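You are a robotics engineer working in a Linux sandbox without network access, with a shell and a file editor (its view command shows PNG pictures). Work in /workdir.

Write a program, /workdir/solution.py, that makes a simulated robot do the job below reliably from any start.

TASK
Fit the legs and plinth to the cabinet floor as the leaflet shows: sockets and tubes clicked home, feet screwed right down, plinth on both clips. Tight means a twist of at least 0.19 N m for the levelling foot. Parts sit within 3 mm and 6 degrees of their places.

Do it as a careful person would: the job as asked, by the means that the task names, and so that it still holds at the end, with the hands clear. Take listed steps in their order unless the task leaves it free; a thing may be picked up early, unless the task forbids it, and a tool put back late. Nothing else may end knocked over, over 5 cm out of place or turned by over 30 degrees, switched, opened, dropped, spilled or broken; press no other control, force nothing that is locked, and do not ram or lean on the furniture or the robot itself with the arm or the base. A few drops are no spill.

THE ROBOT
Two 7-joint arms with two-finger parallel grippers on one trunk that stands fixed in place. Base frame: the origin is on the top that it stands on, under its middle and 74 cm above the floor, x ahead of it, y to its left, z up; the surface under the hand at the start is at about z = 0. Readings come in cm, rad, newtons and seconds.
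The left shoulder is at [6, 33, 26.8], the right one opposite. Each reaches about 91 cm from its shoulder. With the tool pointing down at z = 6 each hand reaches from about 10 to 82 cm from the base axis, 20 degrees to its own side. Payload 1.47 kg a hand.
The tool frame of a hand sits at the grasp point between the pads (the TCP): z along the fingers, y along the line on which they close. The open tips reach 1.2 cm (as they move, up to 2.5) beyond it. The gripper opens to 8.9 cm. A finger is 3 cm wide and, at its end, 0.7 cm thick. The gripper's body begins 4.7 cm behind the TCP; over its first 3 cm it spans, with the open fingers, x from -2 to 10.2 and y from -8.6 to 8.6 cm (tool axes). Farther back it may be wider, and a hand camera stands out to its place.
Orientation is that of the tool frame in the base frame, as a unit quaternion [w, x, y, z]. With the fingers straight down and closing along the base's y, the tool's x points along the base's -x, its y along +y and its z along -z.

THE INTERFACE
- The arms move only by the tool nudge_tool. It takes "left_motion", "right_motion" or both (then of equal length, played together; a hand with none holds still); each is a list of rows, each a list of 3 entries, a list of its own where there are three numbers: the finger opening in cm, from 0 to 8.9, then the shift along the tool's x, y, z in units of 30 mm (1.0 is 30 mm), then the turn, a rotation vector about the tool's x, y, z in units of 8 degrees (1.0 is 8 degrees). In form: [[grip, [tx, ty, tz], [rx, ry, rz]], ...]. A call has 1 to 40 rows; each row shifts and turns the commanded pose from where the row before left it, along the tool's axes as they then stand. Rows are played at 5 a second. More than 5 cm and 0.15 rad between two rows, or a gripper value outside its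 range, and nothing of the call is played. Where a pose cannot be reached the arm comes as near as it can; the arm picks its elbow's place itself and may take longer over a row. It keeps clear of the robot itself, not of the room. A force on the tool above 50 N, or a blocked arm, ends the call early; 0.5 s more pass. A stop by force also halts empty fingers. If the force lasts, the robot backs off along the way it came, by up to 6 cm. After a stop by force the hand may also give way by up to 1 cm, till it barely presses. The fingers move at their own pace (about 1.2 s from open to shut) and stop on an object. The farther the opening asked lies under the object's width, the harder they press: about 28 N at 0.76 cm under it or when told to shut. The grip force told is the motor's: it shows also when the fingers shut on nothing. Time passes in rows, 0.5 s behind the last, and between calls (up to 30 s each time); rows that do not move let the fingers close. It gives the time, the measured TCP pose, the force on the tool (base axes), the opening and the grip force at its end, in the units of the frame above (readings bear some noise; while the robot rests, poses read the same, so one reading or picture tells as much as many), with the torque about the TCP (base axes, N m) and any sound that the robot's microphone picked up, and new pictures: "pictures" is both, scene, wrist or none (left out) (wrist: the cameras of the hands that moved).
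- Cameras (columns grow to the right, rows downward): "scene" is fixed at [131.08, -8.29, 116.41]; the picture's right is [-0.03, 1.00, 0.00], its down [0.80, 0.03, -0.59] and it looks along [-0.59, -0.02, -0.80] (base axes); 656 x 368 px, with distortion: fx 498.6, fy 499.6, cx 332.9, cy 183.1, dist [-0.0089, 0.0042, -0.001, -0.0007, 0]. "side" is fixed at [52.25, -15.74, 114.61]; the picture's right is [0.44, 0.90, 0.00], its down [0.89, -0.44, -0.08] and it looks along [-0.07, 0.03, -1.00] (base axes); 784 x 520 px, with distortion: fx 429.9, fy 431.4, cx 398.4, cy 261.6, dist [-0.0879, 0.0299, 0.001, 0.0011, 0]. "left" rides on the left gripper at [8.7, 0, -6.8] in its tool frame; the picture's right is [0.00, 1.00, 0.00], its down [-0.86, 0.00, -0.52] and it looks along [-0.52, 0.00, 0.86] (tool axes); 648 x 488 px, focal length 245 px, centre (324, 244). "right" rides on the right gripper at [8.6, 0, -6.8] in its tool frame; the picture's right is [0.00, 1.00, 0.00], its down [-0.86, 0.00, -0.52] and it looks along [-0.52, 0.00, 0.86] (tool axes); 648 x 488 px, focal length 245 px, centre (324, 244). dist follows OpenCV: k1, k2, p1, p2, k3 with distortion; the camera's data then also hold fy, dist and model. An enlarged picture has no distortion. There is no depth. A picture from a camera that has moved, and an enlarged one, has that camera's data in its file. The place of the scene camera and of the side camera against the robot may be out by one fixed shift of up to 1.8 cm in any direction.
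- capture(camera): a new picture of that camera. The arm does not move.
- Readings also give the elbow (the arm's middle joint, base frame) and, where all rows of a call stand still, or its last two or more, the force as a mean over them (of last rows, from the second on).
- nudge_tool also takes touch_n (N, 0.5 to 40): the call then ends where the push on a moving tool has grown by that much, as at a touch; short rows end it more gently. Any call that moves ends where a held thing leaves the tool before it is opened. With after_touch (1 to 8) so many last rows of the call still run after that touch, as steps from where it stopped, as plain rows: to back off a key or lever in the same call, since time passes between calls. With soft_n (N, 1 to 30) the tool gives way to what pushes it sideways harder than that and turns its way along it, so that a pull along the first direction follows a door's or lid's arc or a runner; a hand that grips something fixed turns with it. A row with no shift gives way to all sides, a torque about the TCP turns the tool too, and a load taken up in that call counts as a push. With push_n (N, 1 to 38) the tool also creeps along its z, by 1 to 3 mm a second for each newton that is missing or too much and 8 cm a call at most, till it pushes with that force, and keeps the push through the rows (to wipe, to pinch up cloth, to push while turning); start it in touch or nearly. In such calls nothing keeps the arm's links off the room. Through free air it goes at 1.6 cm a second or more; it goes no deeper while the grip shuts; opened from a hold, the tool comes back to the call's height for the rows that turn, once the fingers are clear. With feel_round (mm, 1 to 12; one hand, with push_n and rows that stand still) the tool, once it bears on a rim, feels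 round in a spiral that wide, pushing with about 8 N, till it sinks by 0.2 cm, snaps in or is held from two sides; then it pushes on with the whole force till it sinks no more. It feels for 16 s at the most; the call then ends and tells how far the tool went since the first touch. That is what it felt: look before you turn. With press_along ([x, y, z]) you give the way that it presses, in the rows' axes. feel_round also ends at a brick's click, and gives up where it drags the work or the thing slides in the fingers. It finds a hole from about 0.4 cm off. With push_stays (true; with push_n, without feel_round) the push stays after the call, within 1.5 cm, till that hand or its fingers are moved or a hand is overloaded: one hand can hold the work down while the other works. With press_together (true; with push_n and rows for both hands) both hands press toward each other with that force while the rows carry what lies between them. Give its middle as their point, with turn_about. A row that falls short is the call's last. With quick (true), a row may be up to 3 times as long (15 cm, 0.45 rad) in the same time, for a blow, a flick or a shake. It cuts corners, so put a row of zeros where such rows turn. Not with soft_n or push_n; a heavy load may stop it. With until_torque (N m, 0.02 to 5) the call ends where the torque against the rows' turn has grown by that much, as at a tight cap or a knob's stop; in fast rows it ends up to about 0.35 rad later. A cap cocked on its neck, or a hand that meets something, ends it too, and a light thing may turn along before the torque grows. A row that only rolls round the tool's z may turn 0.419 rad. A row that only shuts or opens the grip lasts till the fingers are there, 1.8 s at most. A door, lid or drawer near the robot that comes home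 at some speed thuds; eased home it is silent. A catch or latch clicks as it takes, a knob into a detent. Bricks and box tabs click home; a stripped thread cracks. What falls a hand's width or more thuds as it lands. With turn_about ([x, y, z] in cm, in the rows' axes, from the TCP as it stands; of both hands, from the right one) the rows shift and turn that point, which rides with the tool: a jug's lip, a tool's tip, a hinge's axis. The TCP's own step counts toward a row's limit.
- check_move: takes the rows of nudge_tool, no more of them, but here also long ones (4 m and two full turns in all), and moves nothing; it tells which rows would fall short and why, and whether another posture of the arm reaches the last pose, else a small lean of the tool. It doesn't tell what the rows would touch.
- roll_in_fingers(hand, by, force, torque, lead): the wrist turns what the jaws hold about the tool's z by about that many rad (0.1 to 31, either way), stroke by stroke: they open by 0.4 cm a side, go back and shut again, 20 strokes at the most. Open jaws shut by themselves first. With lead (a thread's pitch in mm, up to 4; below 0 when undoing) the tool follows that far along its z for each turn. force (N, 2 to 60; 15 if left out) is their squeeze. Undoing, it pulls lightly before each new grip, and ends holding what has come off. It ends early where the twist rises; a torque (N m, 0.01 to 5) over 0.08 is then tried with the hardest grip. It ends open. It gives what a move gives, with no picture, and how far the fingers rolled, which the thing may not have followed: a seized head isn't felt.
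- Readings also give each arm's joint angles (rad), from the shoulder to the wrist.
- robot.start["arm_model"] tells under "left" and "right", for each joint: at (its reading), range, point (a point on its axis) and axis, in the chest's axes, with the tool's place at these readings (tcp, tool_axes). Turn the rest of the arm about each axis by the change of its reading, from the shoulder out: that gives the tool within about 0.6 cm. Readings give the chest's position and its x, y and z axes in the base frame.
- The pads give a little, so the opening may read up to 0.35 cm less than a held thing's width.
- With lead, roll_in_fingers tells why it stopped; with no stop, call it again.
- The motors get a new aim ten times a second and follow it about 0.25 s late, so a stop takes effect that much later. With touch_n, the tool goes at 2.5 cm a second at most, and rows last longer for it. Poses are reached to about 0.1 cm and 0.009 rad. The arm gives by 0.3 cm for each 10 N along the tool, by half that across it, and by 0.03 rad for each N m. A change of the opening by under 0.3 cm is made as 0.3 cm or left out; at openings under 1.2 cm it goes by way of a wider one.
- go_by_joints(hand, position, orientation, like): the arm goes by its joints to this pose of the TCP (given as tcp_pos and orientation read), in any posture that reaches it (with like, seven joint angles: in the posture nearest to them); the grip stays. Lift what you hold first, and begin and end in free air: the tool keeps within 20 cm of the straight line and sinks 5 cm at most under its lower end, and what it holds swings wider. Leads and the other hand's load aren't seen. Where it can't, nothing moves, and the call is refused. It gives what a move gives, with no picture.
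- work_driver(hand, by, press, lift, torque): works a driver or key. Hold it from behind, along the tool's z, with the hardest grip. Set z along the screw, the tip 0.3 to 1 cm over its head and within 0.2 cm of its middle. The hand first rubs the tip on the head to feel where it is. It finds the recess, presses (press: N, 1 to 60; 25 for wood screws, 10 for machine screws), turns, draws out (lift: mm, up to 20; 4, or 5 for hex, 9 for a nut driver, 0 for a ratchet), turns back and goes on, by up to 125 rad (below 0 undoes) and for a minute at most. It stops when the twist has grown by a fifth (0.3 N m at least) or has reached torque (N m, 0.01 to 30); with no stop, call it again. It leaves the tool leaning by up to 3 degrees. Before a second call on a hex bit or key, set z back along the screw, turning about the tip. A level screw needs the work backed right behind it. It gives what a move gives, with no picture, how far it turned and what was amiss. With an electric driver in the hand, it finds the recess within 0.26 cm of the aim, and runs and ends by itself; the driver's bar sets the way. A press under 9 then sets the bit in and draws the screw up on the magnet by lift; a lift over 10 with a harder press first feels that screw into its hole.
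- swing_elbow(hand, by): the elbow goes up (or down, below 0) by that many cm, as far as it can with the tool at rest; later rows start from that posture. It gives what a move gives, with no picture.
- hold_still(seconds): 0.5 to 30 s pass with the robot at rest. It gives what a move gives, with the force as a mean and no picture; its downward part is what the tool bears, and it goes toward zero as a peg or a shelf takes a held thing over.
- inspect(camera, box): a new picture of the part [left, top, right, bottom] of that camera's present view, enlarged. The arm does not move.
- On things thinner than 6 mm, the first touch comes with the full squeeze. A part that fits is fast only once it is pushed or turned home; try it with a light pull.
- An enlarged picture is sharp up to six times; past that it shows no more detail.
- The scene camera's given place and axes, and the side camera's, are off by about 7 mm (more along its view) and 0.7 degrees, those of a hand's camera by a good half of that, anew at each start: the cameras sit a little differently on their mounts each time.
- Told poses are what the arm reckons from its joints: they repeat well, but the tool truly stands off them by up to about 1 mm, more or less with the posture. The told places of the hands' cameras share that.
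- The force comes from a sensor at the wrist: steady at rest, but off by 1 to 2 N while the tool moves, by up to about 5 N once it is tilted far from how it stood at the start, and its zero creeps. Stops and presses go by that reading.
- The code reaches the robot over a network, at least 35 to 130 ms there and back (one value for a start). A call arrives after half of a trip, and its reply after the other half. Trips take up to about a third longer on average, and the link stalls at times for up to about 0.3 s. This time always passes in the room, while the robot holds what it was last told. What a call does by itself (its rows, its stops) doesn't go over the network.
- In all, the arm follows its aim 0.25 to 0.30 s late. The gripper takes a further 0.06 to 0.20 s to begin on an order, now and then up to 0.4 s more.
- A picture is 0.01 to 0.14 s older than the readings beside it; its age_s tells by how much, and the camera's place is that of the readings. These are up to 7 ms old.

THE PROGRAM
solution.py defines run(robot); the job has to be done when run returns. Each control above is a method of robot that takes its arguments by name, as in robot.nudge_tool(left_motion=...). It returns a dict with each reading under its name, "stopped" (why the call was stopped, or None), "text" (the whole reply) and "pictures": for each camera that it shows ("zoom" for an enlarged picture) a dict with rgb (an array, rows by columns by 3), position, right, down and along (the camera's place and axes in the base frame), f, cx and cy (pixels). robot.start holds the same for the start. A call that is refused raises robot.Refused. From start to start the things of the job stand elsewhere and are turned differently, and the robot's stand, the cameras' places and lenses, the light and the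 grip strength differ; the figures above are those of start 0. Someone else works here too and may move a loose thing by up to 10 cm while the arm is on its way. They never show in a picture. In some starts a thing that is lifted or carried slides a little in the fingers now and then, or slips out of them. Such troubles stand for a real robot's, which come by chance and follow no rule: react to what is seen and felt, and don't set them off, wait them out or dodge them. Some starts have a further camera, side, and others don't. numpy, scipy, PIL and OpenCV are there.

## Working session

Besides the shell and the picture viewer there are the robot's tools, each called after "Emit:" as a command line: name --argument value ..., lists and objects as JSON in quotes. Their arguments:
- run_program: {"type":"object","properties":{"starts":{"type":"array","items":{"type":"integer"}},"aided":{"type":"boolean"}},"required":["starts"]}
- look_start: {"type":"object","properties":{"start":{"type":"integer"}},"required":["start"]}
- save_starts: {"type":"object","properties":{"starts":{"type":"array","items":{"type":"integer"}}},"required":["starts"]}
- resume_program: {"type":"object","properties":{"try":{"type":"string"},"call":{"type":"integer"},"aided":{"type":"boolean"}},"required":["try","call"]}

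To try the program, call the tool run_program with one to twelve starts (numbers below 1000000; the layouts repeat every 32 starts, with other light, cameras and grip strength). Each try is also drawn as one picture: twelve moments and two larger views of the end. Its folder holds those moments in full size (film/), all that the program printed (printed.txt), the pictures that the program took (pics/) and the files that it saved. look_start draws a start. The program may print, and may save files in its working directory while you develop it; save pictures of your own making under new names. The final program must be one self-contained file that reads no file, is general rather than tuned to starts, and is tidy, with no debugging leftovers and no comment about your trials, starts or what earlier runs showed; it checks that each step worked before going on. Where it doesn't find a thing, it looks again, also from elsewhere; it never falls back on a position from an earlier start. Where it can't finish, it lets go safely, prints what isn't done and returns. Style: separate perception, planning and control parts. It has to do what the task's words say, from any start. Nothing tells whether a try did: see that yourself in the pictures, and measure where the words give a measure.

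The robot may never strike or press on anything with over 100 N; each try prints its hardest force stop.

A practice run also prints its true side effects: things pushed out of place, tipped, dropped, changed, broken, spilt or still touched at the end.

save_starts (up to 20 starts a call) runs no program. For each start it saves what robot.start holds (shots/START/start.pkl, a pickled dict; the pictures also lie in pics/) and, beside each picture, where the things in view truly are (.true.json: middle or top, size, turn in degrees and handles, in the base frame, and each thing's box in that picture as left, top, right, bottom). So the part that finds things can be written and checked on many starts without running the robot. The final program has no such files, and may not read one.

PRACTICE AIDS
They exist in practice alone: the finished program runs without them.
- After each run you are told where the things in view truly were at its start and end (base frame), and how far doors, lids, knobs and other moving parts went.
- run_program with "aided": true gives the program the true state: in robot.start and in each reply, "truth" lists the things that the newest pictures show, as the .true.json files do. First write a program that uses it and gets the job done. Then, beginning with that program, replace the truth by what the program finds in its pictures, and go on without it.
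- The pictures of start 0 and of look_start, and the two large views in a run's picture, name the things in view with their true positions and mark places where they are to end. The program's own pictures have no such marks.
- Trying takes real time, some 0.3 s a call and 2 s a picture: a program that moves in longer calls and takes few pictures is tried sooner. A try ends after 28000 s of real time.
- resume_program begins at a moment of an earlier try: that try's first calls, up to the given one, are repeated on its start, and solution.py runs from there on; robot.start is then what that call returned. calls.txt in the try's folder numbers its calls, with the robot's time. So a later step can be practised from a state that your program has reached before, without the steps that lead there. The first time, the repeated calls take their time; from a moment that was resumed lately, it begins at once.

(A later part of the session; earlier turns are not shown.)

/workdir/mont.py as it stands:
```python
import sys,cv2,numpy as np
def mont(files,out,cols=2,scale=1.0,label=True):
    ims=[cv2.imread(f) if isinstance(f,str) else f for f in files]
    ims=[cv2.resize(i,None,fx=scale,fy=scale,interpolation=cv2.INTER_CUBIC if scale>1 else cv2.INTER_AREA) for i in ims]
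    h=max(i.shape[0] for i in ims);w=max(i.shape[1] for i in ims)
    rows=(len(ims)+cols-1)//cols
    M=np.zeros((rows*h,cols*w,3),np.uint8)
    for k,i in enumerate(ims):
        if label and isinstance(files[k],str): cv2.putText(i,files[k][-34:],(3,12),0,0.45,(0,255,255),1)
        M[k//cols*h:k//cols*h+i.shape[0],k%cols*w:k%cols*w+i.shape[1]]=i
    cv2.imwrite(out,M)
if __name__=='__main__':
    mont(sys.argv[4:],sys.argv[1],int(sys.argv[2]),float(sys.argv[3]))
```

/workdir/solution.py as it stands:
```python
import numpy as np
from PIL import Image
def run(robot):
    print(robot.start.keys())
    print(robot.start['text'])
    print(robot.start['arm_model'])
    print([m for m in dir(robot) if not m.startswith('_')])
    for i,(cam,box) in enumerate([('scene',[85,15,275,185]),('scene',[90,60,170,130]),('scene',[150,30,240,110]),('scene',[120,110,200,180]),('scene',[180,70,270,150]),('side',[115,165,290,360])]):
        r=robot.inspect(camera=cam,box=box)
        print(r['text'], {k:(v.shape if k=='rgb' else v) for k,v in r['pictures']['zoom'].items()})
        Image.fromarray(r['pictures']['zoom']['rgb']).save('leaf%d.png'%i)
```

View /workdir/tmp/m.png

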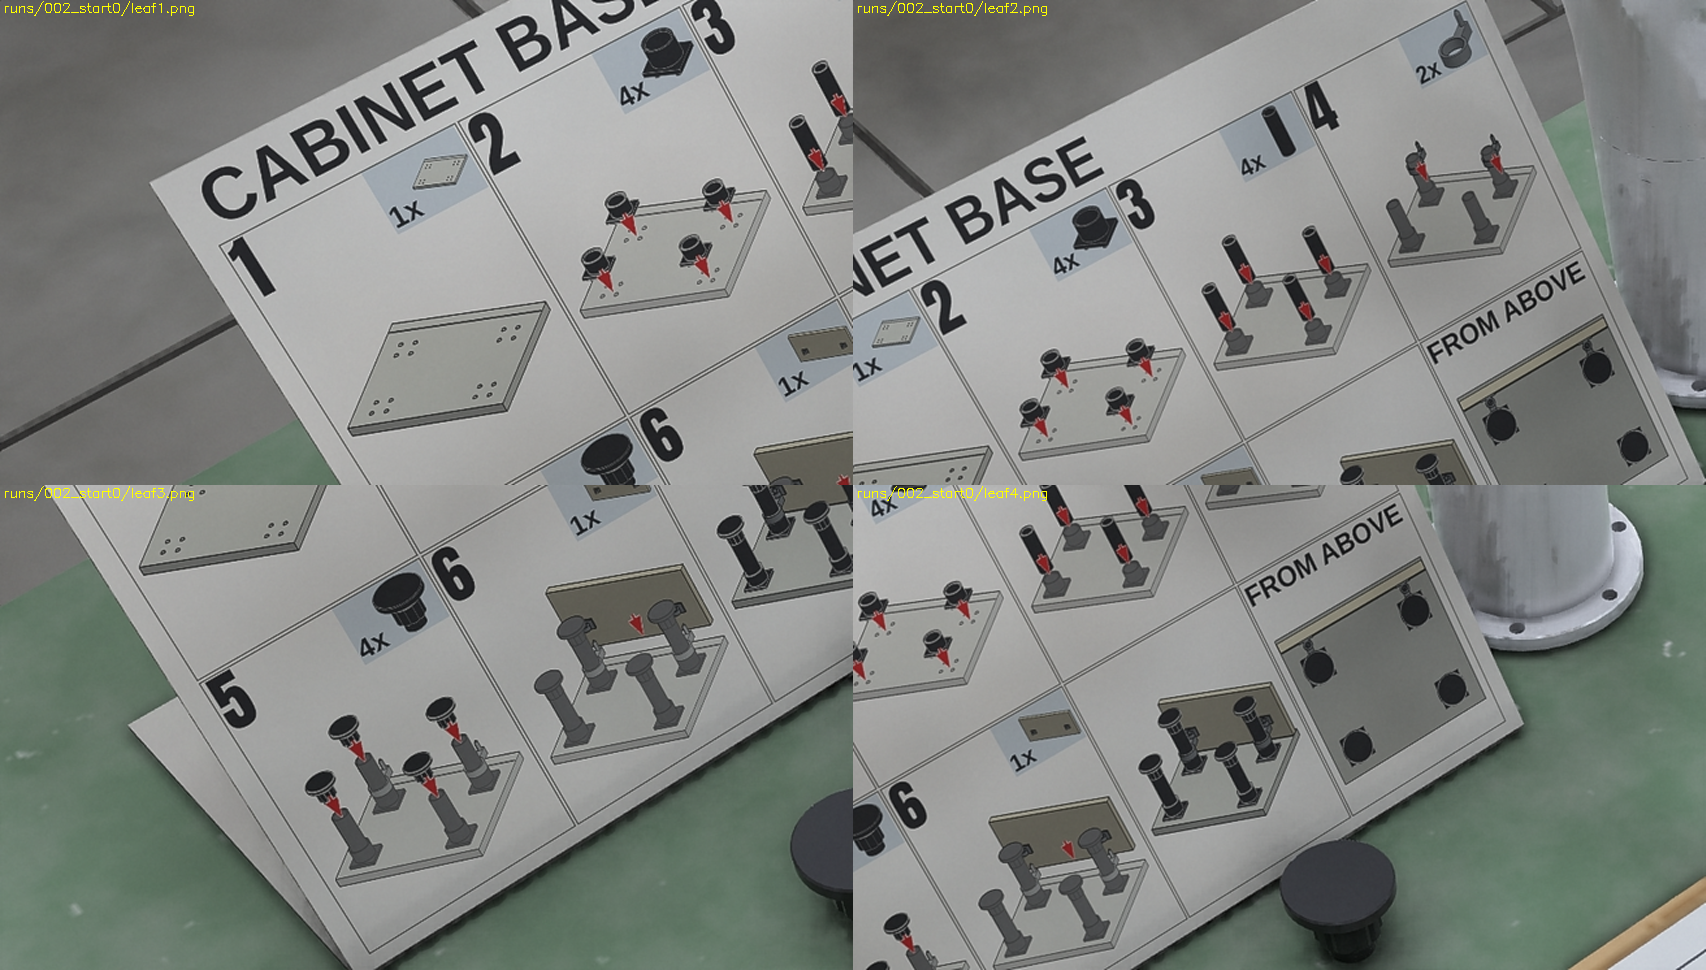

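```bash
cd /workdir; python3 mont.py tmp/m.png 3 1 $(for i in 1 3 4 5 6 7 8 9 10; do echo shots/$i/pics/000_scene.png; done); python3 mont.py tmp/m2.png 3 1 $(for i in 11 12 13 14 15 16 17 18 19; do echo shots/$i/pics/000_scene.png; done)
cat > st.py <<'E'
import json,glob,pickle,numpy as np
def truth(s):
    T={}
    for f in glob.glob(f'/workdir/shots/{s}/pics/*.true.json'):
        for t in json.load(open(f))['things']:
            T[(t['name'],tuple(t.get('centre',t.get('top',[]))))]=t
    return sorted(T.values(),key=lambda t:t['name'])
def start(s): return pickle.load(open(f'/workdir/shots/{s}/start.pkl','rb'))
if __name__=='__main__':
  for s in [0,1]+list(range(3,20)):
    S=start(s); T=truth(s)
    print('==',s,list(S['pictures']),S['left_tcp_pos'],S['right_tcp_pos'],S['chest position'],S['arm_model']['left']['point'][0],[ (k,p['rgb'].shape[:2],p['f'],np.round(p['position']).tolist()) for k,p in S['pictures'].items() if k in('scene','side')], S['pictures']['left']['f'],S['pictures']['left']['rgb'].shape)
    names=sorted(set(t['name'] for t in T))
    for n in names:
        tt=[t for t in T if t['name']==n]
        print('  ',n[-6:],set(tuple(t['size']) for t in tt),[(round(t['centre'][0]),round(t['centre'][1]))+((t['yaw'],) if len(tt)==1 else ()) for t in tt],set(t['tilt'] for t in tt))
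E
python3 st.py
```

```text
== 0 ['scene', 'right', 'left', 'side'] [33.34, 20.52, 34.85] [45.62, -7.8, 24.0] [-0.03, -0.02, 26.82] [6.0, 33.0, 0.0] [('scene', (368, 656), 498.6, [131.0, -8.0, 116.0]), ('side', (520, 784), 429.9, [52.0, -16.0, 115.0])] 245.3 (488, 648, 3)
    panel {(30.0, 27.0, 1.8)} [(40, -11, 135.0)] {0}
   socket {(5.0, 5.0, 4.1)} [(26, 8), (22, 16), (15, -4), (10, 9)] {0}
   g tube {(3.1, 3.1, 10.4)} [(62, -16), (78, -23), (60, -22), (68, -30)] {90}
   g foot {(5.6, 5.6, 4.9)} [(55, -38), (43, -41), (33, -39), (81, -41)] {0}
    board {(29.8, 3.5, 14.2)} [(69, -40, 45.0)] {0}
   h clip {(4.0, 6.8, 3.8)} [(32, 12), (7, 21)] {0}
== 1 ['scene', 'right', 'left', 'side'] [37.15, 27.62, 34.87] [49.48, -3.22, 27.98] [0.02, -0.01, 26.82] [6.0, 33.0, 0.0] [('scene', (368, 656), 426.8, [123.0, -4.0, 67.0]), ('side', (520, 784), 548.1, [70.0, 6.0, 107.0])] 245.3 (488, 648, 3)
    panel {(30.0, 27.0, 1.8)} [(44, -8, 135.0)] {0}
   socket {(5.0, 5.0, 4.1)} [(27, 8), (26, 22), (22, 0), (15, 9)] {0}
   g tube {(3.1, 3.1, 10.4)} [(71, -17), (79, -21), (61, -20), (69, -23)] {0, 90}
   g foot {(5.6, 5.6, 4.9)} [(64, -33), (41, -33), (52, -28), (55, -41)] {0}
    board {(29.8, 3.5, 14.2)} [(73, -37, 45.0)] {0}
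   h clip {(4.0, 6.8, 3.8)} [(33, 15), (22, 31)] {0}
== 3 ['scene', 'right', 'left', 'side'] [37.2, 46.8, 33.65] [38.4, 7.51, 33.87] [0.01, 0.02, 26.79] [6.0, 33.0, 0.0] [('scene', (368, 656), 476.0, [114.0, 1.0, 90.0]), ('side', (520, 784), 610.8, [61.0, 36.0, 144.0])] 245.3 (488, 648, 3)
    panel {(30.0, 27.0, 1.8)} [(40, -4, 135.0)] {0}
   socket {(5.0, 5.0, 4.1)} [(27, 14), (16, 26), (20, 11), (3, 13)] {0}
   g tube {(3.1, 3.1, 10.4)} [(64, -10), (68, -19), (59, -15), (52, -27)] {0, 90}
   g foot {(5.6, 5.6, 4.9)} [(56, -21), (32, -22), (39, -35), (72, -44)] {0}
    board {(29.8, 3.5, 14.2)} [(69, -33, 45.0)] {0}
   h clip {(4.0, 6.8, 3.8)} [(34, 22), (24, 31)] {0}
== 4 ['scene', 'right', 'left', 'side'] [42.27, 32.65, 25.3] [38.59, -6.68, 34.86] [0.01, -0.0, 26.78] [6.0, 33.0, 0.0] [('scene', (368, 656), 334.4, [109.0, -22.0, 85.0]), ('side', (520, 784), 650.7, [85.0, 28.0, 136.0])] 245.3 (488, 648, 3)
    panel {(30.0, 27.0, 1.8)} [(48, -4, 135.0)] {0}
   socket {(5.0, 5.0, 4.1)} [(30, 11), (10, 14), (25, 6), (16, -8)] {0}
   g tube {(3.1, 3.1, 10.4)} [(72, -6), (84, -18), (66, -16), (72, -24)] {90}
   g foot {(5.6, 5.6, 4.9)} [(63, -23), (55, -41), (52, -32), (66, -34)] {0}
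    board {(29.8, 3.5, 14.2)} [(76, -33, 45.0)] {0}
   h clip {(4.0, 6.8, 3.8)} [(36, 18), (26, 24)] {0}
== 5 ['scene', 'right', 'left', 'side'] [40.8, 21.87, 26.22] [38.49, -7.3, 33.48] [-0.01, -0.01, 26.79] [6.0, 33.0, 0.0] [('scene', (368, 656), 361.2, [30.0, -93.0, 71.0]), ('side', (520, 784), 650.7, [18.0, 88.0, 35.0])] 245.3 (488, 648, 3)
    panel {(30.0, 27.0, 1.8)} [(40, -11, 135.0)] {0}
   socket {(5.0, 5.0, 4.1)} [(26, 6), (22, 13), (13, -4), (12, 7)] {0}
   g tube {(3.1, 3.1, 10.4)} [(70, -18), (76, -25), (60, -23), (69, -29)] {0, 90}
   g foot {(5.6, 5.6, 4.9)} [(34, -32), (50, -36), (75, -44), (51, -48)] {0}
    board {(29.8, 3.5, 14.2)} [(69, -40, 45.0)] {0}
   h clip {(4.0, 6.8, 3.8)} [(36, 16), (14, 23)] {0}
== 6 ['scene', 'right', 'left', 'side'] [44.17, 46.7, 28.38] [46.25, 1.38, 33.36] [-0.0, 0.0, 26.81] [6.0, 33.0, 0.0] [('scene', (368, 656), 326.2, [40.0, -75.0, 84.0]), ('side', (520, 784), 650.7, [33.0, 121.0, 64.0])] 245.3 (488, 648, 3)
    panel {(30.0, 27.0, 1.8)} [(44, -8, 135.0)] {0}
   socket {(5.0, 5.0, 4.1)} [(26, 15), (7, 18), (22, 6), (19, 18)] {0}
   g tube {(3.1, 3.1, 10.4)} [(67, -11), (78, -21), (60, -22), (73, -28)] {90}
   g foot {(5.6, 5.6, 4.9)} [(43, -33), (54, -30), (52, -42), (63, -35)] {0}
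    board {(29.8, 3.5, 14.2)} [(73, -37, 45.0)] {0}
   h clip {(4.0, 6.8, 3.8)} [(37, 18), (24, 25)] {0}
== 7 ['scene', 'right', 'left', 'side'] [23.8, 68.89, 34.52] [46.24, -2.49, 25.7] [-0.0, -0.02, 26.82] [6.0, 33.0, 0.0] [('scene', (368, 656), 346.8, [53.0, -85.0, 72.0]), ('side', (520, 784), 483.6, [65.0, 32.0, 121.0])] 245.3 (488, 648, 3)
    panel {(30.0, 27.0, 1.8)} [(48, -4, 135.0)] {0}
   socket {(5.0, 5.0, 4.1)} [(35, 17), (26, 24), (24, 4), (11, 5)] {0}
   g tube {(3.1, 3.1, 10.4)} [(72, -7), (74, -13), (66, -15), (75, -23)] {0, 90}
   g foot {(5.6, 5.6, 4.9)} [(61, -20), (68, -30), (46, -32), (59, -40)] {0}
    board {(29.8, 3.5, 14.2)} [(76, -33, 45.0)] {0}
   h clip {(4.0, 6.8, 3.8)} [(38, 24), (17, 36)] {0}
== 8 ['scene', 'right', 'left', 'side'] [36.31, 39.88, 32.89] [53.6, -52.89, 24.02] [-0.0, -0.0, 26.78] [6.0, 33.0, 0.0] [('scene', (368, 656), 385.0, [121.0, -21.0, 79.0]), ('side', (520, 784), 455.0, [59.0, 16.0, 112.0])] 245.3 (488, 648, 3)
   eaflet {(42.0, 19.3, 26.5)} [(37, -41, 140.0)] {0}
   socket {(5.0, 5.0, 4.1)} [(32, 14), (28, 20), (24, 5), (18, 13)] {0}
   g tube {(3.1, 3.1, 10.4)} [(70, -8), (86, -18), (70, -14), (72, -20)] {0, 90}
   g foot {(5.6, 5.6, 4.9)} [(64, -22), (65, -34), (78, -15), (53, -31)] {0}
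    board {(29.8, 3.5, 14.2)} [(76, -33, 45.0)] {0}
   h clip {(4.0, 6.8, 3.8)} [(42, 21), (20, 25)] {0}
== 9 ['scene', 'right', 'left', 'side'] [40.76, 33.8, 34.51] [46.3, -0.75, 25.43] [-0.02, 0.01, 26.8] [6.0, 33.0, 0.0] [('scene', (368, 656), 407.9, [117.0, -20.0, 88.0]), ('side', (520, 784), 650.7, [75.0, 30.0, 145.0])] 245.3 (488, 648, 3)
    panel {(30.0, 27.0, 1.8)} [(48, -4, 135.0)] {0}
   socket {(5.0, 5.0, 4.1)} [(29, 16), (26, 28), (22, -8), (17, 22)] {0}
   g tube {(3.1, 3.1, 10.4)} [(76, -10), (83, -16), (70, -14), (75, -22)] {0, 90}
   g foot {(5.6, 5.6, 4.9)} [(61, -21), (57, -41), (43, -32), (69, -27)] {0}
    board {(29.8, 3.5, 14.2)} [(76, -33, 45.0)] {0}
   h clip {(4.0, 6.8, 3.8)} [(39, 21), (36, 34)] {0}
== 10 ['scene', 'right', 'left', 'side'] [43.6, 46.98, 24.45] [53.1, -2.44, 24.85] [0.01, 0.0, 26.81] [6.0, 33.0, 0.0] [('scene', (368, 656), 333.4, [66.0, -72.0, 89.0]), ('side', (520, 784), 499.8, [75.0, -3.0, 115.0])] 245.3 (488, 648, 3)
    panel {(30.0, 27.0, 1.8)} [(48, -4, 135.0)] {0}
   socket {(5.0, 5.0, 4.1)} [(36, 13), (22, 24), (19, 4), (8, 12)] {0, 3}
   g tube {(3.1, 3.1, 10.4)} [(74, -13), (83, -17), (66, -16), (68, -23)] {0, 90}
   g foot {(5.6, 5.6, 4.9)} [(87, -39), (57, -25), (39, -24), (52, -33)] {0}
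    board {(29.8, 3.5, 14.2)} [(76, -33, 45.0)] {0}
   h clip {(4.0, 6.8, 3.8)} [(36, 28), (26, 31)] {0}
== 11 ['scene', 'right', 'left', 'side'] [23.08, 69.22, 27.78] [39.04, -3.03, 32.89] [-0.0, -0.02, 26.81] [6.0, 33.0, 0.0] [('scene', (368, 656), 359.2, [110.0, -25.0, 97.0]), ('side', (520, 784), 477.0, [56.0, 39.0, 123.0])] 245.3 (488, 648, 3)
    panel {(30.0, 27.0, 1.8)} [(48, -4, 135.0)] {0}
   socket {(5.0, 5.0, 4.1)} [(36, 12), (24, 22), (23, 5), (22, 14)] {0}
   g tube {(3.1, 3.1, 10.4)} [(72, -5), (74, -12), (65, -16), (74, -22)] {90}
   g foot {(5.6, 5.6, 4.9)} [(58, -41), (65, -30), (61, -22), (47, -31)] {0}
    board {(29.8, 3.5, 14.2)} [(76, -33, 45.0)] {0}
   h clip {(4.0, 6.8, 3.8)} [(40, 27), (24, 34)] {0}
== 12 ['scene', 'right', 'left', 'side'] [35.87, 29.33, 34.91] [38.61, -6.2, 30.54] [0.0, 0.0, 26.8] [6.0, 33.0, 0.0] [('scene', (368, 656), 461.7, [120.0, -18.0, 80.0]), ('side', (520, 784), 561.6, [58.0, 4.0, 116.0])] 245.3 (488, 648, 3)
    panel {(30.0, 27.0, 1.8)} [(40, -11, 135.0)] {0}
   socket {(5.0, 5.0, 4.1)} [(24, 9), (18, 13), (10, -2), (4, 9)] {0}
   g tube {(3.1, 3.1, 10.4)} [(63, -8), (71, -18), (58, -20), (64, -24)] {0, 90}
   g foot {(5.6, 5.6, 4.9)} [(56, -31), (46, -41), (35, -31), (63, -37)] {0}
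    board {(29.8, 3.5, 14.2)} [(69, -40, 45.0)] {0}
   h clip {(4.0, 6.8, 3.8)} [(30, 14), (12, 24)] {0}
== 13 ['scene', 'right', 'left', 'side'] [36.24, 28.83, 32.86] [50.8, -2.39, 33.65] [0.01, 0.0, 26.79] [6.0, 33.0, 0.0] [('scene', (368, 656), 399.0, [-5.0, 43.0, 84.0]), ('side', (520, 784), 558.0, [79.0, 3.0, 109.0])] 245.3 (488, 648, 3)
    panel {(30.0, 27.0, 1.8)} [(40, -11, 135.0)] {0}
   socket {(5.0, 5.0, 4.1)} [(24, 8), (18, 21), (16, -2), (12, 9)] {0}
   g tube {(3.1, 3.1, 10.4)} [(67, -21), (73, -25), (61, -24), (70, -31)] {90}
   g foot {(5.6, 5.6, 4.9)} [(63, -55), (55, -35), (34, -31), (40, -45)] {0}
    board {(29.8, 3.5, 14.2)} [(69, -40, 45.0)] {0}
   h clip {(4.0, 6.8, 3.8)} [(31, 13), (23, 26)] {0}
== 14 ['scene', 'right', 'left', 'side'] [35.94, 29.17, 33.04] [38.81, -5.54, 34.79] [-0.01, -0.01, 26.8] [6.0, 33.0, 0.0] [('scene', (368, 656), 498.6, [56.0, 102.0, 91.0]), ('side', (520, 784), 622.4, [67.0, -4.0, 114.0])] 245.3 (488, 648, 3)
    panel {(30.0, 27.0, 1.8)} [(40, -11, 135.0)] {0}
   socket {(5.0, 5.0, 4.1)} [(26, 7), (19, 16), (18, 1), (10, 14)] {0}
   g tube {(3.1, 3.1, 10.4)} [(64, -14), (73, -22), (62, -26), (62, -35)] {90}
   g foot {(5.6, 5.6, 4.9)} [(26, -24), (40, -41), (50, -34), (52, -44)] {0}
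    board {(29.8, 3.5, 14.2)} [(69, -40, 45.0)] {0}
   h clip {(4.0, 6.8, 3.8)} [(34, 15), (21, 27)] {0}
== 15 ['scene', 'right', 'left', 'side'] [35.52, 37.39, 32.12] [53.96, 2.08, 25.25] [-0.01, 0.0, 26.8] [6.0, 33.0, 0.0] [('scene', (368, 656), 299.2, [70.0, -65.0, 93.0]), ('side', (520, 784), 650.7, [80.0, 123.0, 55.0])] 245.3 (488, 648, 3)
    panel {(30.0, 27.0, 1.8)} [(48, -4, 135.0)] {0}
   socket {(5.0, 5.0, 4.1)} [(29, 14), (21, 25), (20, -1), (12, 14)] {0}
   g tube {(3.1, 3.1, 10.4)} [(71, -10), (80, -19), (60, -21), (71, -18)] {0, 90}
   g foot {(5.6, 5.6, 4.9)} [(46, -32), (72, -29), (63, -32), (54, -39)] {0}
    board {(29.8, 3.5, 14.2)} [(76, -33, 45.0)] {0}
   h clip {(4.0, 6.8, 3.8)} [(38, 22), (24, 36)] {0}
== 16 ['scene', 'right', 'left', 'side'] [38.37, 53.82, 28.9] [46.2, 3.13, 25.17] [-0.02, -0.0, 26.79] [6.0, 33.0, 0.0] [('scene', (368, 656), 333.9, [39.0, -83.0, 77.0]), ('side', (520, 784), 428.5, [55.0, 22.0, 117.0])] 245.3 (488, 648, 3)
    panel {(30.0, 27.0, 1.8)} [(40, -4, 135.0)] {0}
   socket {(5.0, 5.0, 4.1)} [(24, 19), (8, 21), (20, 9), (9, 8)] {0}
   g tube {(3.1, 3.1, 10.4)} [(68, -10), (76, -19), (58, -14), (69, -24)] {90}
   g foot {(5.6, 5.6, 4.9)} [(53, -22), (59, -28), (40, -31), (46, -36)] {0}
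    board {(29.8, 3.5, 14.2)} [(69, -33, 45.0)] {0}
   h clip {(4.0, 6.8, 3.8)} [(33, 28), (22, 33)] {0}
== 17 ['scene', 'right', 'left', 'side'] [39.26, 24.47, 31.16] [46.11, -3.08, 31.07] [0.01, -0.0, 26.8] [6.0, 33.0, 0.0] [('scene', (368, 656), 485.9, [109.0, 6.0, 83.0]), ('side', (520, 784), 569.6, [58.0, -3.0, 112.0])] 245.3 (488, 648, 3)
    panel {(30.0, 27.0, 1.8)} [(40, -11, 135.0)] {0}
   socket {(5.0, 5.0, 4.1)} [(24, 6), (14, 21), (12, -8), (8, 10)] {0}
   g tube {(3.1, 3.1, 10.4)} [(65, -17), (66, -27), (58, -20), (70, -32)] {0, 90}
   g foot {(5.6, 5.6, 4.9)} [(53, -31), (37, -38), (45, -41), (58, -41)] {0}
    board {(29.8, 3.5, 14.2)} [(69, -40, 45.0)] {0}
   h clip {(4.0, 6.8, 3.8)} [(30, 16), (21, 26)] {0}
== 18 ['scene', 'right', 'left', 'side'] [43.66, 46.89, 26.38] [46.19, 2.45, 32.85] [0.01, 0.0, 26.8] [6.0, 33.0, 0.0] [('scene', (368, 656), 354.9, [111.0, -27.0, 84.0]), ('side', (520, 784), 471.1, [63.0, 17.0, 109.0])] 245.3 (488, 648, 3)
    panel {(30.0, 27.0, 1.8)} [(48, -4, 135.0)] {0}
   socket {(5.0, 5.0, 4.1)} [(26, 10), (30, 17), (15, 0), (17, 24)] {0}
   g tube {(3.1, 3.1, 10.4)} [(73, -8), (80, -16), (67, -14), (74, -22)] {0, 90}
   g foot {(5.6, 5.6, 4.9)} [(63, -20), (66, -32), (43, -28), (53, -33)] {0}
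    board {(29.8, 3.5, 14.2)} [(76, -33, 45.0)] {0}
   h clip {(4.0, 6.8, 3.8)} [(39, 20), (30, 30)] {0}
== 19 ['scene', 'right', 'left', 'side'] [38.2, 26.18, 32.84] [38.15, -8.93, 34.24] [0.02, -0.02, 26.81] [6.0, 33.0, 0.0] [('scene', (368, 656), 392.8, [107.0, -23.0, 90.0]), ('side', (520, 784), 511.5, [62.0, 12.0, 109.0])] 245.3 (488, 648, 3)
    panel {(30.0, 27.0, 1.8)} [(40, -11, 135.0)] {0}
   socket {(5.0, 5.0, 4.1)} [(23, 9), (15, 15), (16, -4), (8, 9)] {0}
   g tube {(3.1, 3.1, 10.4)} [(64, -17), (75, -23), (56, -26), (65, -24)] {90}
   g foot {(5.6, 5.6, 4.9)} [(59, -36), (32, -33), (68, -54), (49, -40)] {0}
    board {(29.8, 3.5, 14.2)} [(69, -40, 45.0)] {0}
   h clip {(4.0, 6.8, 3.8)} [(32, 13), (12, 24)] {0}
```

View /workdir/tmp/m.png

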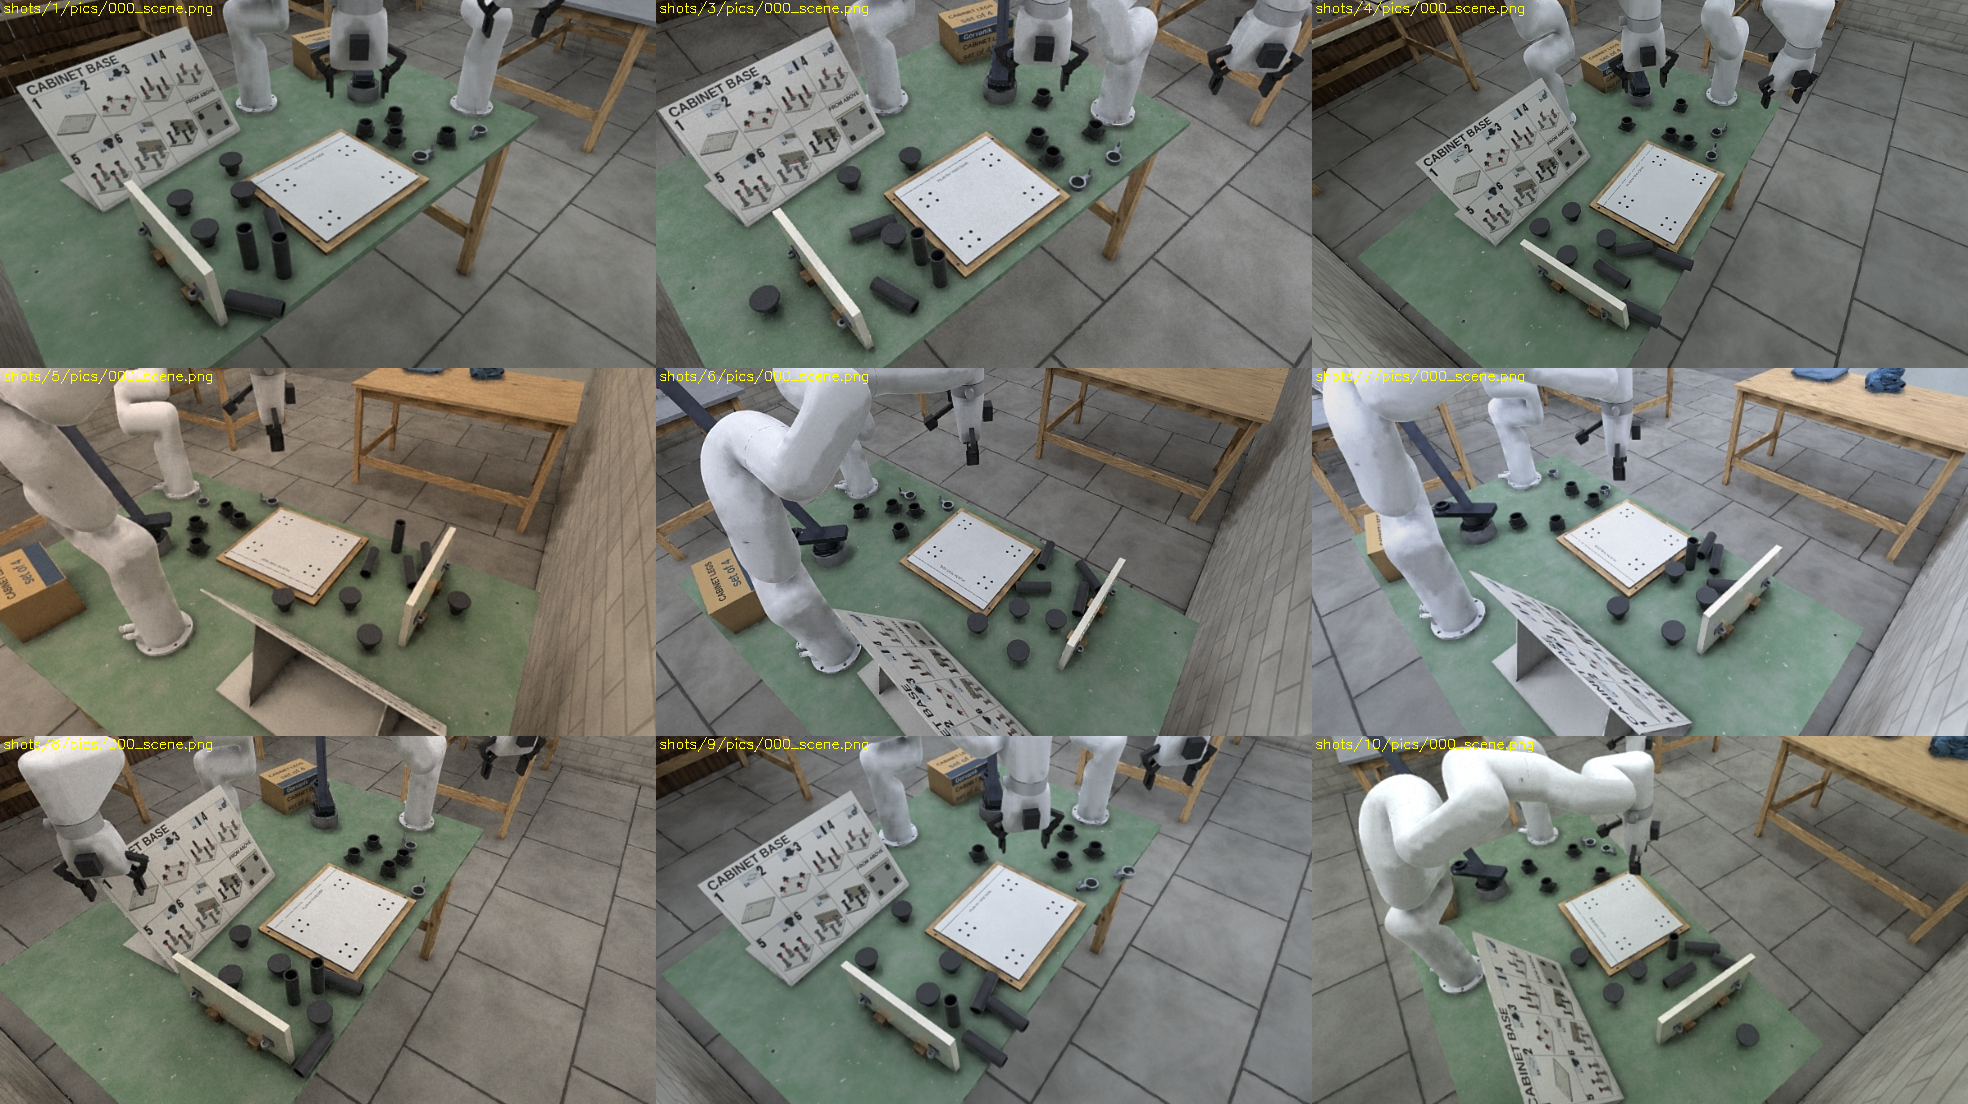

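View /workdir/tmp/m2.png

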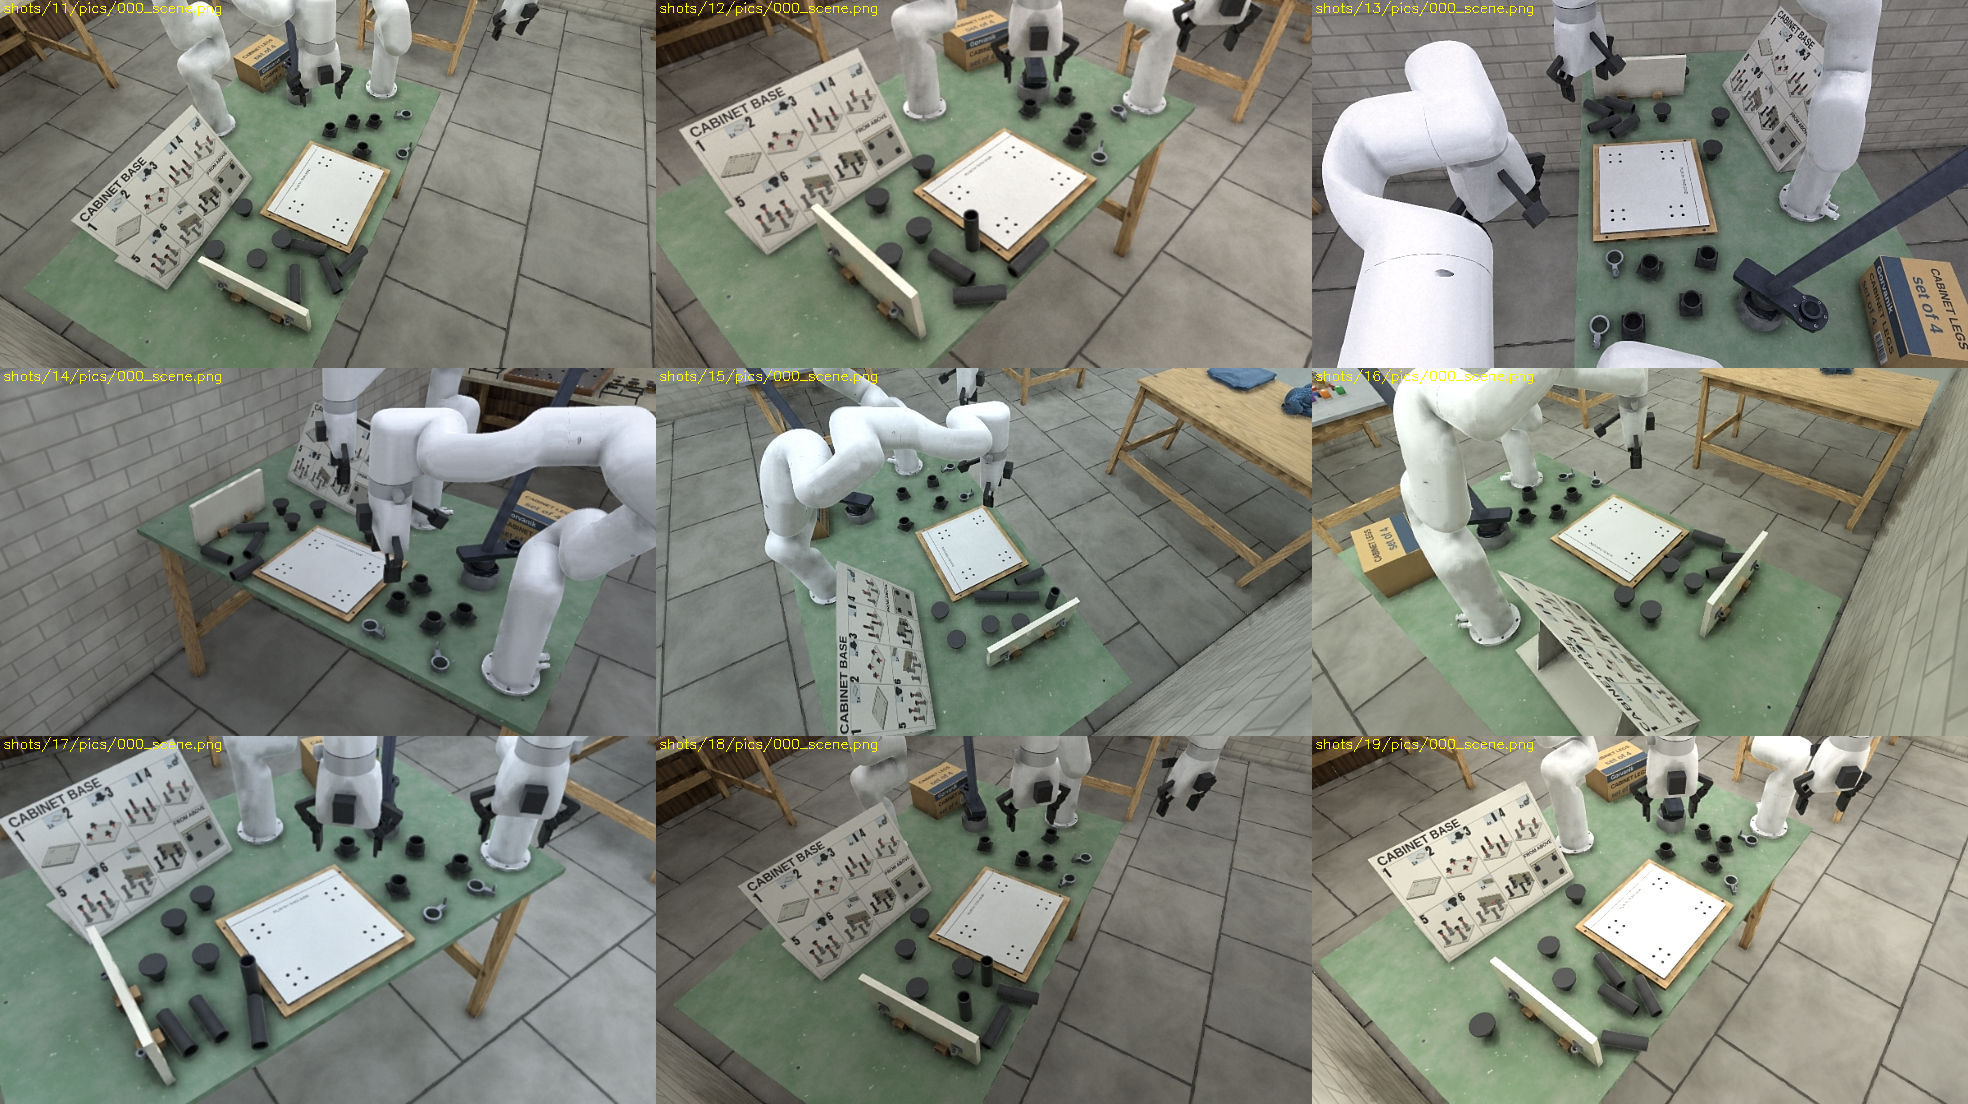

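```bash
cd /workdir; mkdir -p src
cat > src/lib0.py <<'E'
import numpy as np, cv2, pickle
from scipy.spatial.transform import Rotation as Rot
def unit(v):
    v=np.asarray(v,float); return v/np.linalg.norm(v)
def qmat(q): return Rot.from_quat([q[1],q[2],q[3],q[0]]).as_matrix()
def matq(R):
    q=Rot.from_matrix(R).as_quat(); return [float(q[3]),float(q[0]),float(q[1]),float(q[2])]
def rv(v): return Rot.from_rotvec(v).as_matrix()
def rz(a): return rv([0,0,a])
DOWN=np.diag([-1.,1,-1])
def down(yaw,pitch=0): return rz(np.radians(yaw))@DOWN@rv([0,np.radians(pitch),0])
class Bot:
    def __init__(s,robot):
        s.r=robot; s.last=robot.start; s.grip={h:robot.start[h+'_finger_gap'] for h in('left','right')}; s.n=0; s.log=[]
    def pose(s,h): return np.array(s.last[h+'_tcp_pos'],float),qmat(s.last[h+'_orientation'])
    def rows(s,h,p1,R1,step=4.,ang=.14,grip=None,start=None):
        p0,R0=start or s.pose(h)
        if grip is not None: s.grip[h]=grip
        w=Rot.from_matrix(R0.T@R1).as_rotvec(); d=np.asarray(p1)-p0
        n=max(1,int(np.ceil(max(np.linalg.norm(d)/step,np.linalg.norm(w)/ang))))
        return [[min(8.9,s.grip[h]),list((R0@rv(w*i/n)).T@d/n/3),list(np.degrees(w/n)/8)] for i in range(n)]
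    def play(s,h,rows,**k):
        for i in range(0,len(rows),40):
            s.last=s.r.nudge_tool(**{h+'_motion':rows[i:i+40]},**k)
            if s.last['stopped']: break
        return s.last
    def move(s,h,p,R=None,step=4.,ang=.14,grip=None,**k):
        if R is None: R=s.pose(h)[1]
        r=s.play(h,s.rows(h,p,R,step,ang,grip),**k); s.show(h,'move %s'%np.round(p,2)); return r
    def show(s,h,t=''):
        r=s.last
        extra=[l for l in r['text'].split('\n') if not l.startswith(('left_','right_','t:','chest'))]
        print(t,'t=%.1f'%r['t'],r[h+'_tcp_pos'],'F',r[h+'_contact_force'],'T',r[h+'_torque'],'gap',r[h+'_finger_gap'],r[h+'_grasp_force'],'stop',r['stopped'],extra)
    def setgrip(s,h,g):
        s.grip[h]=g; s.play(h,[[g,[0,0,0],[0,0,0]]]*2); s.show(h,'grip')
    def pic(s,cam,name,box=None):
        r=s.r.inspect(camera=cam,box=[int(b) for b in box]) if box is not None else s.r.capture(camera=cam)
        P=r['pictures']['zoom' if box is not None else cam]
        cv2.imwrite(name+'.png',P['rgb'][:,:,::-1])
        pickle.dump(({k:v for k,v in P.items() if k!='rgb'},{k:v for k,v in s.last.items() if k not in('pictures',)},r.get('truth')),open(name+'.pkl','wb'))
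        return r,P
    def zoom_at(s,cam,name,X,w):
        if cam in('left','right'):
            p,R=s.pose(cam); c=p+R@[8.7,0,-6.8]; A=R@np.array([[0,1,0],[-.857,0,-.516],[-.516,0,.857]]).T; f,cx,cy=245.3,324,244;W,H=648,488
        else:
            P=s.r.start['pictures'][cam]; c=P['position'];A=np.array([P['right'],P['down'],P['along']]).T;f,cx,cy=P['f'],P['cx'],P['cy'];H,W=P['rgb'].shape[:2]
        q=A.T@(np.asarray(X)-c); u,v=cx+f*q[0]/q[2],cy+f*q[1]/q[2]; hw=f*w/2/q[2]; hh=hw*H/W
        u=np.clip(u,hw,W-hw);v=np.clip(v,hh,H-hh)
        return s.pic(cam,name,[u-hw,v-hh,u+hw,v+hh])
    def look(s,h,X,R,dist):
        p=np.asarray(X)-R@(np.array([8.7,0,-6.8])+dist*np.array([-.516,0,.857]))
        return s.move(h,p,R)
def things(r,n): return [t for t in r['truth'] if n in t['name']]
E
cat > src/e1.py <<'E'
def run(robot):
    b=Bot(robot)
    print(robot.start['truth'][:2], repr(robot.start['left_orientation']), repr(robot.start['pictures']['left']['position']))
    X=[25.5,8,2.1]
    b.look('left',X,down(-50,0),22); print(b.last['text'],b.last.keys())
    r,P=b.pic('left','a0'); print(r.keys(),r['text'])
    r,P=b.zoom_at('left','a1',X,11); print(r.keys())
    b.zoom_at('left','a2',[31.6,12.2,1.9],11)
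    b.look('left',[31.6,12.2,1.9],down(-110,-20),22)
    b.zoom_at('left','a3',[31.6,12.2,1.9],11)
    b.zoom_at('left','a4',X,11)
    b.look('right',[62.4,-15.9,1.5],down(30,-20),36)
    b.pic('right','b0')
    b.zoom_at('right','b1',[62.4,-15.9,1.5],16)
    b.zoom_at('right','b2',[60.2,-22.5,1.5],16)
    b.look('right',[67.9,-29.9,1.5],down(10,0),40)
    b.pic('right','b3')
    b.zoom_at('right','b4',[67.9,-29.9,1.5],18)
    b.zoom_at('right','b5',[78.2,-23.3,1.5],18)
    b.zoom_at('right','b6',[55.1,-37.9,2.5],18)
    b.move('right',[30,-25,35],down(0))
    # pick socket
    b.move('left',[25.5,8,12],down(-60),grip=6.5)
    b.move('left',[25.5,8,4.3])
    b.pic('left','c0')
    b.setgrip('left',2.5)
    b.move('left',[25.5,8,20])
    b.pic('left','c1')
    b.zoom_at('left','c2',[25.5,8,18],10)
    b.move('left',[45,10,22],down(-60,-60))
    p,R=b.pose('left')
    b.zoom_at('scene','c3',p,25)
    b.zoom_at('side','c4',p-6*R[:,2],35)
    b.look('right',p+2*R[:,2],down(80,-50),24)
    b.pic('right','c5')
    b.zoom_at('right','c6',p+2*R[:,2],11)
E
cat src/lib0.py src/e1.py > solution.py
```

```text
(no output)
```

Emit:
run_program --starts '[0]' --aided true

```text
start 0: the program ran to its end; ended at 21 s after 30 calls; force stops 0; side effects: unit socket0 is still touched; unit base leaflet is still touched; picture: runs/003_start0/film.png
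truly, at the start (base frame, cm): plinth clip middle [31.6, 12.2, 1.9], turned 56.0 degrees; plinth clip middle [6.9, 20.8, 1.9], turned 22.0 degrees; plinth board middle [69.3, -40.3, 7.5], turned 45.0 degrees; leg socket middle [25.5, 8.0, 2.1], turned 120.0 degrees; leg tube middle [62.4, -15.9, 1.5], turned -58.0 degrees; levelling foot middle [55.1, -37.9, 2.5], turned -31.0 degrees; leg socket middle [22.2, 16.4, 2.1], turned 148.0 degrees; leg tube middle [78.2, -23.3, 1.5], turned 26.0 degrees; levelling foot middle [43.2, -41.1, 2.5], turned -39.0 degrees; leg socket middle [15.4, -4.1, 2.1], turned -165.0 degrees; leg tube middle [60.2, -22.5, 1.5], turned -3.0 degrees; levelling foot middle [33.4, -39.0, 2.5], turned -162.0 degrees; leg socket middle [10.0, 8.7, 2.1], turned -42.0 degrees; leg tube middle [67.9, -29.9, 1.5], turned 29.0 degrees; levelling foot middle [80.7, -41.4, 2.5], turned -132.0 degrees; cabinet floor panel middle [40.4, -11.2, 0.9], turned 135.0 degrees
truly, at the end (base frame, cm): plinth clip middle [31.6, 12.2, 1.9], turned 56.0 degrees; plinth clip middle [6.9, 20.8, 1.9], turned 22.0 degrees; plinth board middle [69.3, -40.3, 7.5], turned 45.0 degrees; leg socket middle [46.0, 8.3, 21.0], turned 120.0 degrees; leg tube middle [62.4, -15.9, 1.5], turned -58.0 degrees; levelling foot middle [55.1, -37.9, 2.5], turned -31.0 degrees; leg socket middle [22.2, 16.4, 2.1], turned 148.0 degrees; leg tube middle [78.2, -23.3, 1.5], turned 26.0 degrees; levelling foot middle [43.2, -41.1, 2.5], turned -39.0 degrees; leg socket middle [15.4, -4.1, 2.1], turned -165.0 degrees; leg tube middle [60.2, -22.5, 1.5], turned -3.0 degrees; levelling foot middle [33.4, -39.0, 2.5], turned -162.0 degrees; leg socket middle [10.0, 8.7, 2.1], turned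 -42.0 degrees; leg tube middle [67.9, -29.9, 1.5], turned 29.0 degrees; levelling foot middle [80.7, -41.4, 2.5], turned -132.0 degrees; cabinet floor panel middle [40.4, -11.2, 0.9], turned 135.0 degrees
pped', 'text', 'taken', 'truth', 'pictures']) taken
dict_keys(['stopped', 'text', '5.25 times; it has an f, cx and cy of its own', 'truth', 'pictures'])
move [33.86 18.42 12.32] t=3.9 [29.69, 14.87, 13.06] F [-0.2, -0.3, 0.0] T [0.04, -0.02, 0.01] gap 8.88 0.0 stop None ['left hand out of reach, approached as far as the arm can: row 5 (row 5: joint 2, 7 at its end (1 is at the shoulder); short by 0.5 cm and 0.035 rad)', "left joints allow a turn about the tool's z of: [0.0, -6.283]"]
move [ 47.24 -24.65  20.72] t=5.9 [47.18, -24.68, 20.73] F [0.1, 0.5, 0.0] T [-0.07, 0.0, -0.01] gap 8.88 0.1 stop None ["right joints allow a turn about the tool's z of: [6.283, -0.349]"]
move [ 56.14 -31.97  28.98] t=7.5 [56.19, -31.93, 29.02] F [0.1, 0.5, 0.2] T [-0.06, 0.0, 0.0] gap 8.88 0.1 stop None ["right joints allow a turn about the tool's z of: [6.283, -0.524]"]
move [ 30 -25  35] t=9.7 [29.95, -24.98, 34.91] F [0.3, 0.2, 0.1] T [-0.04, 0.03, 0.0] gap 8.88 0.0 stop None ["right joints allow a turn about the tool's z of: [6.283, -1.92]"]
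move [25.5  8.  12. ] t=11.1 [25.49, 7.96, 12.08] F [0.3, 0.2, 0.0] T [-0.03, 0.03, -0.02] gap 6.48 0.1 stop None ["left joints allow a turn about the tool's z of: [0.698, -6.109]"]
move [25.5  8.   4.3] t=12.1 [25.38, 8.04, 4.23] F [-0.1, -0.3, 0.6] T [0.04, -0.01, -0.01] gap 6.48 0.0 stop None ["left joints allow a turn about the tool's z of: [0.698, -5.411]"]
grip t=14.0 [25.4, 8.07, 4.25] F [-0.1, -0.3, 0.7] T [0.04, 0.01, 0.01] gap 3.97 28.2 stop None ["left joints allow a turn about the tool's z of: [0.698, -5.411]"]
move [25.5  8.  20. ] t=15.4 [25.47, 7.98, 20.12] F [0.0, 0.3, -0.1] T [-0.06, 0.0, -0.01] gap 3.97 28.3 stop None ["left joints allow a turn about the tool's z of: [0.873, -6.283]"]
move [45 10 22] t=17.7 [45.04, 9.96, 22.03] F [-0.1, -0.4, 0.1] T [0.06, 0.03, 0.1] gap 3.97 28.0 stop None ["left joints allow a turn about the tool's z of: [0.175, -5.934]"]
move [43.66 -4.26 27.06] t=20.5 [40.2, -9.67, 29.06] F [-4.1, -2.8, 1.8] T [0.07, -0.18, -0.22] gap 8.88 0.1 stop stopped in row 11 (right hand): the arm was blocked (upper arm on something outside); the commanded pose is now the measured one ["right joints allow a turn about the tool's z of: [6.283, -0.175]", 'the right upper arm leant on something, up to 74 N', 'hardest press of base, trunk or arm so far: 73 N', 'stops so far: 1', 'stopped in row 11 (right hand): the arm was blocked (upper arm on something outside); the commanded pose is now the measured one']
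```

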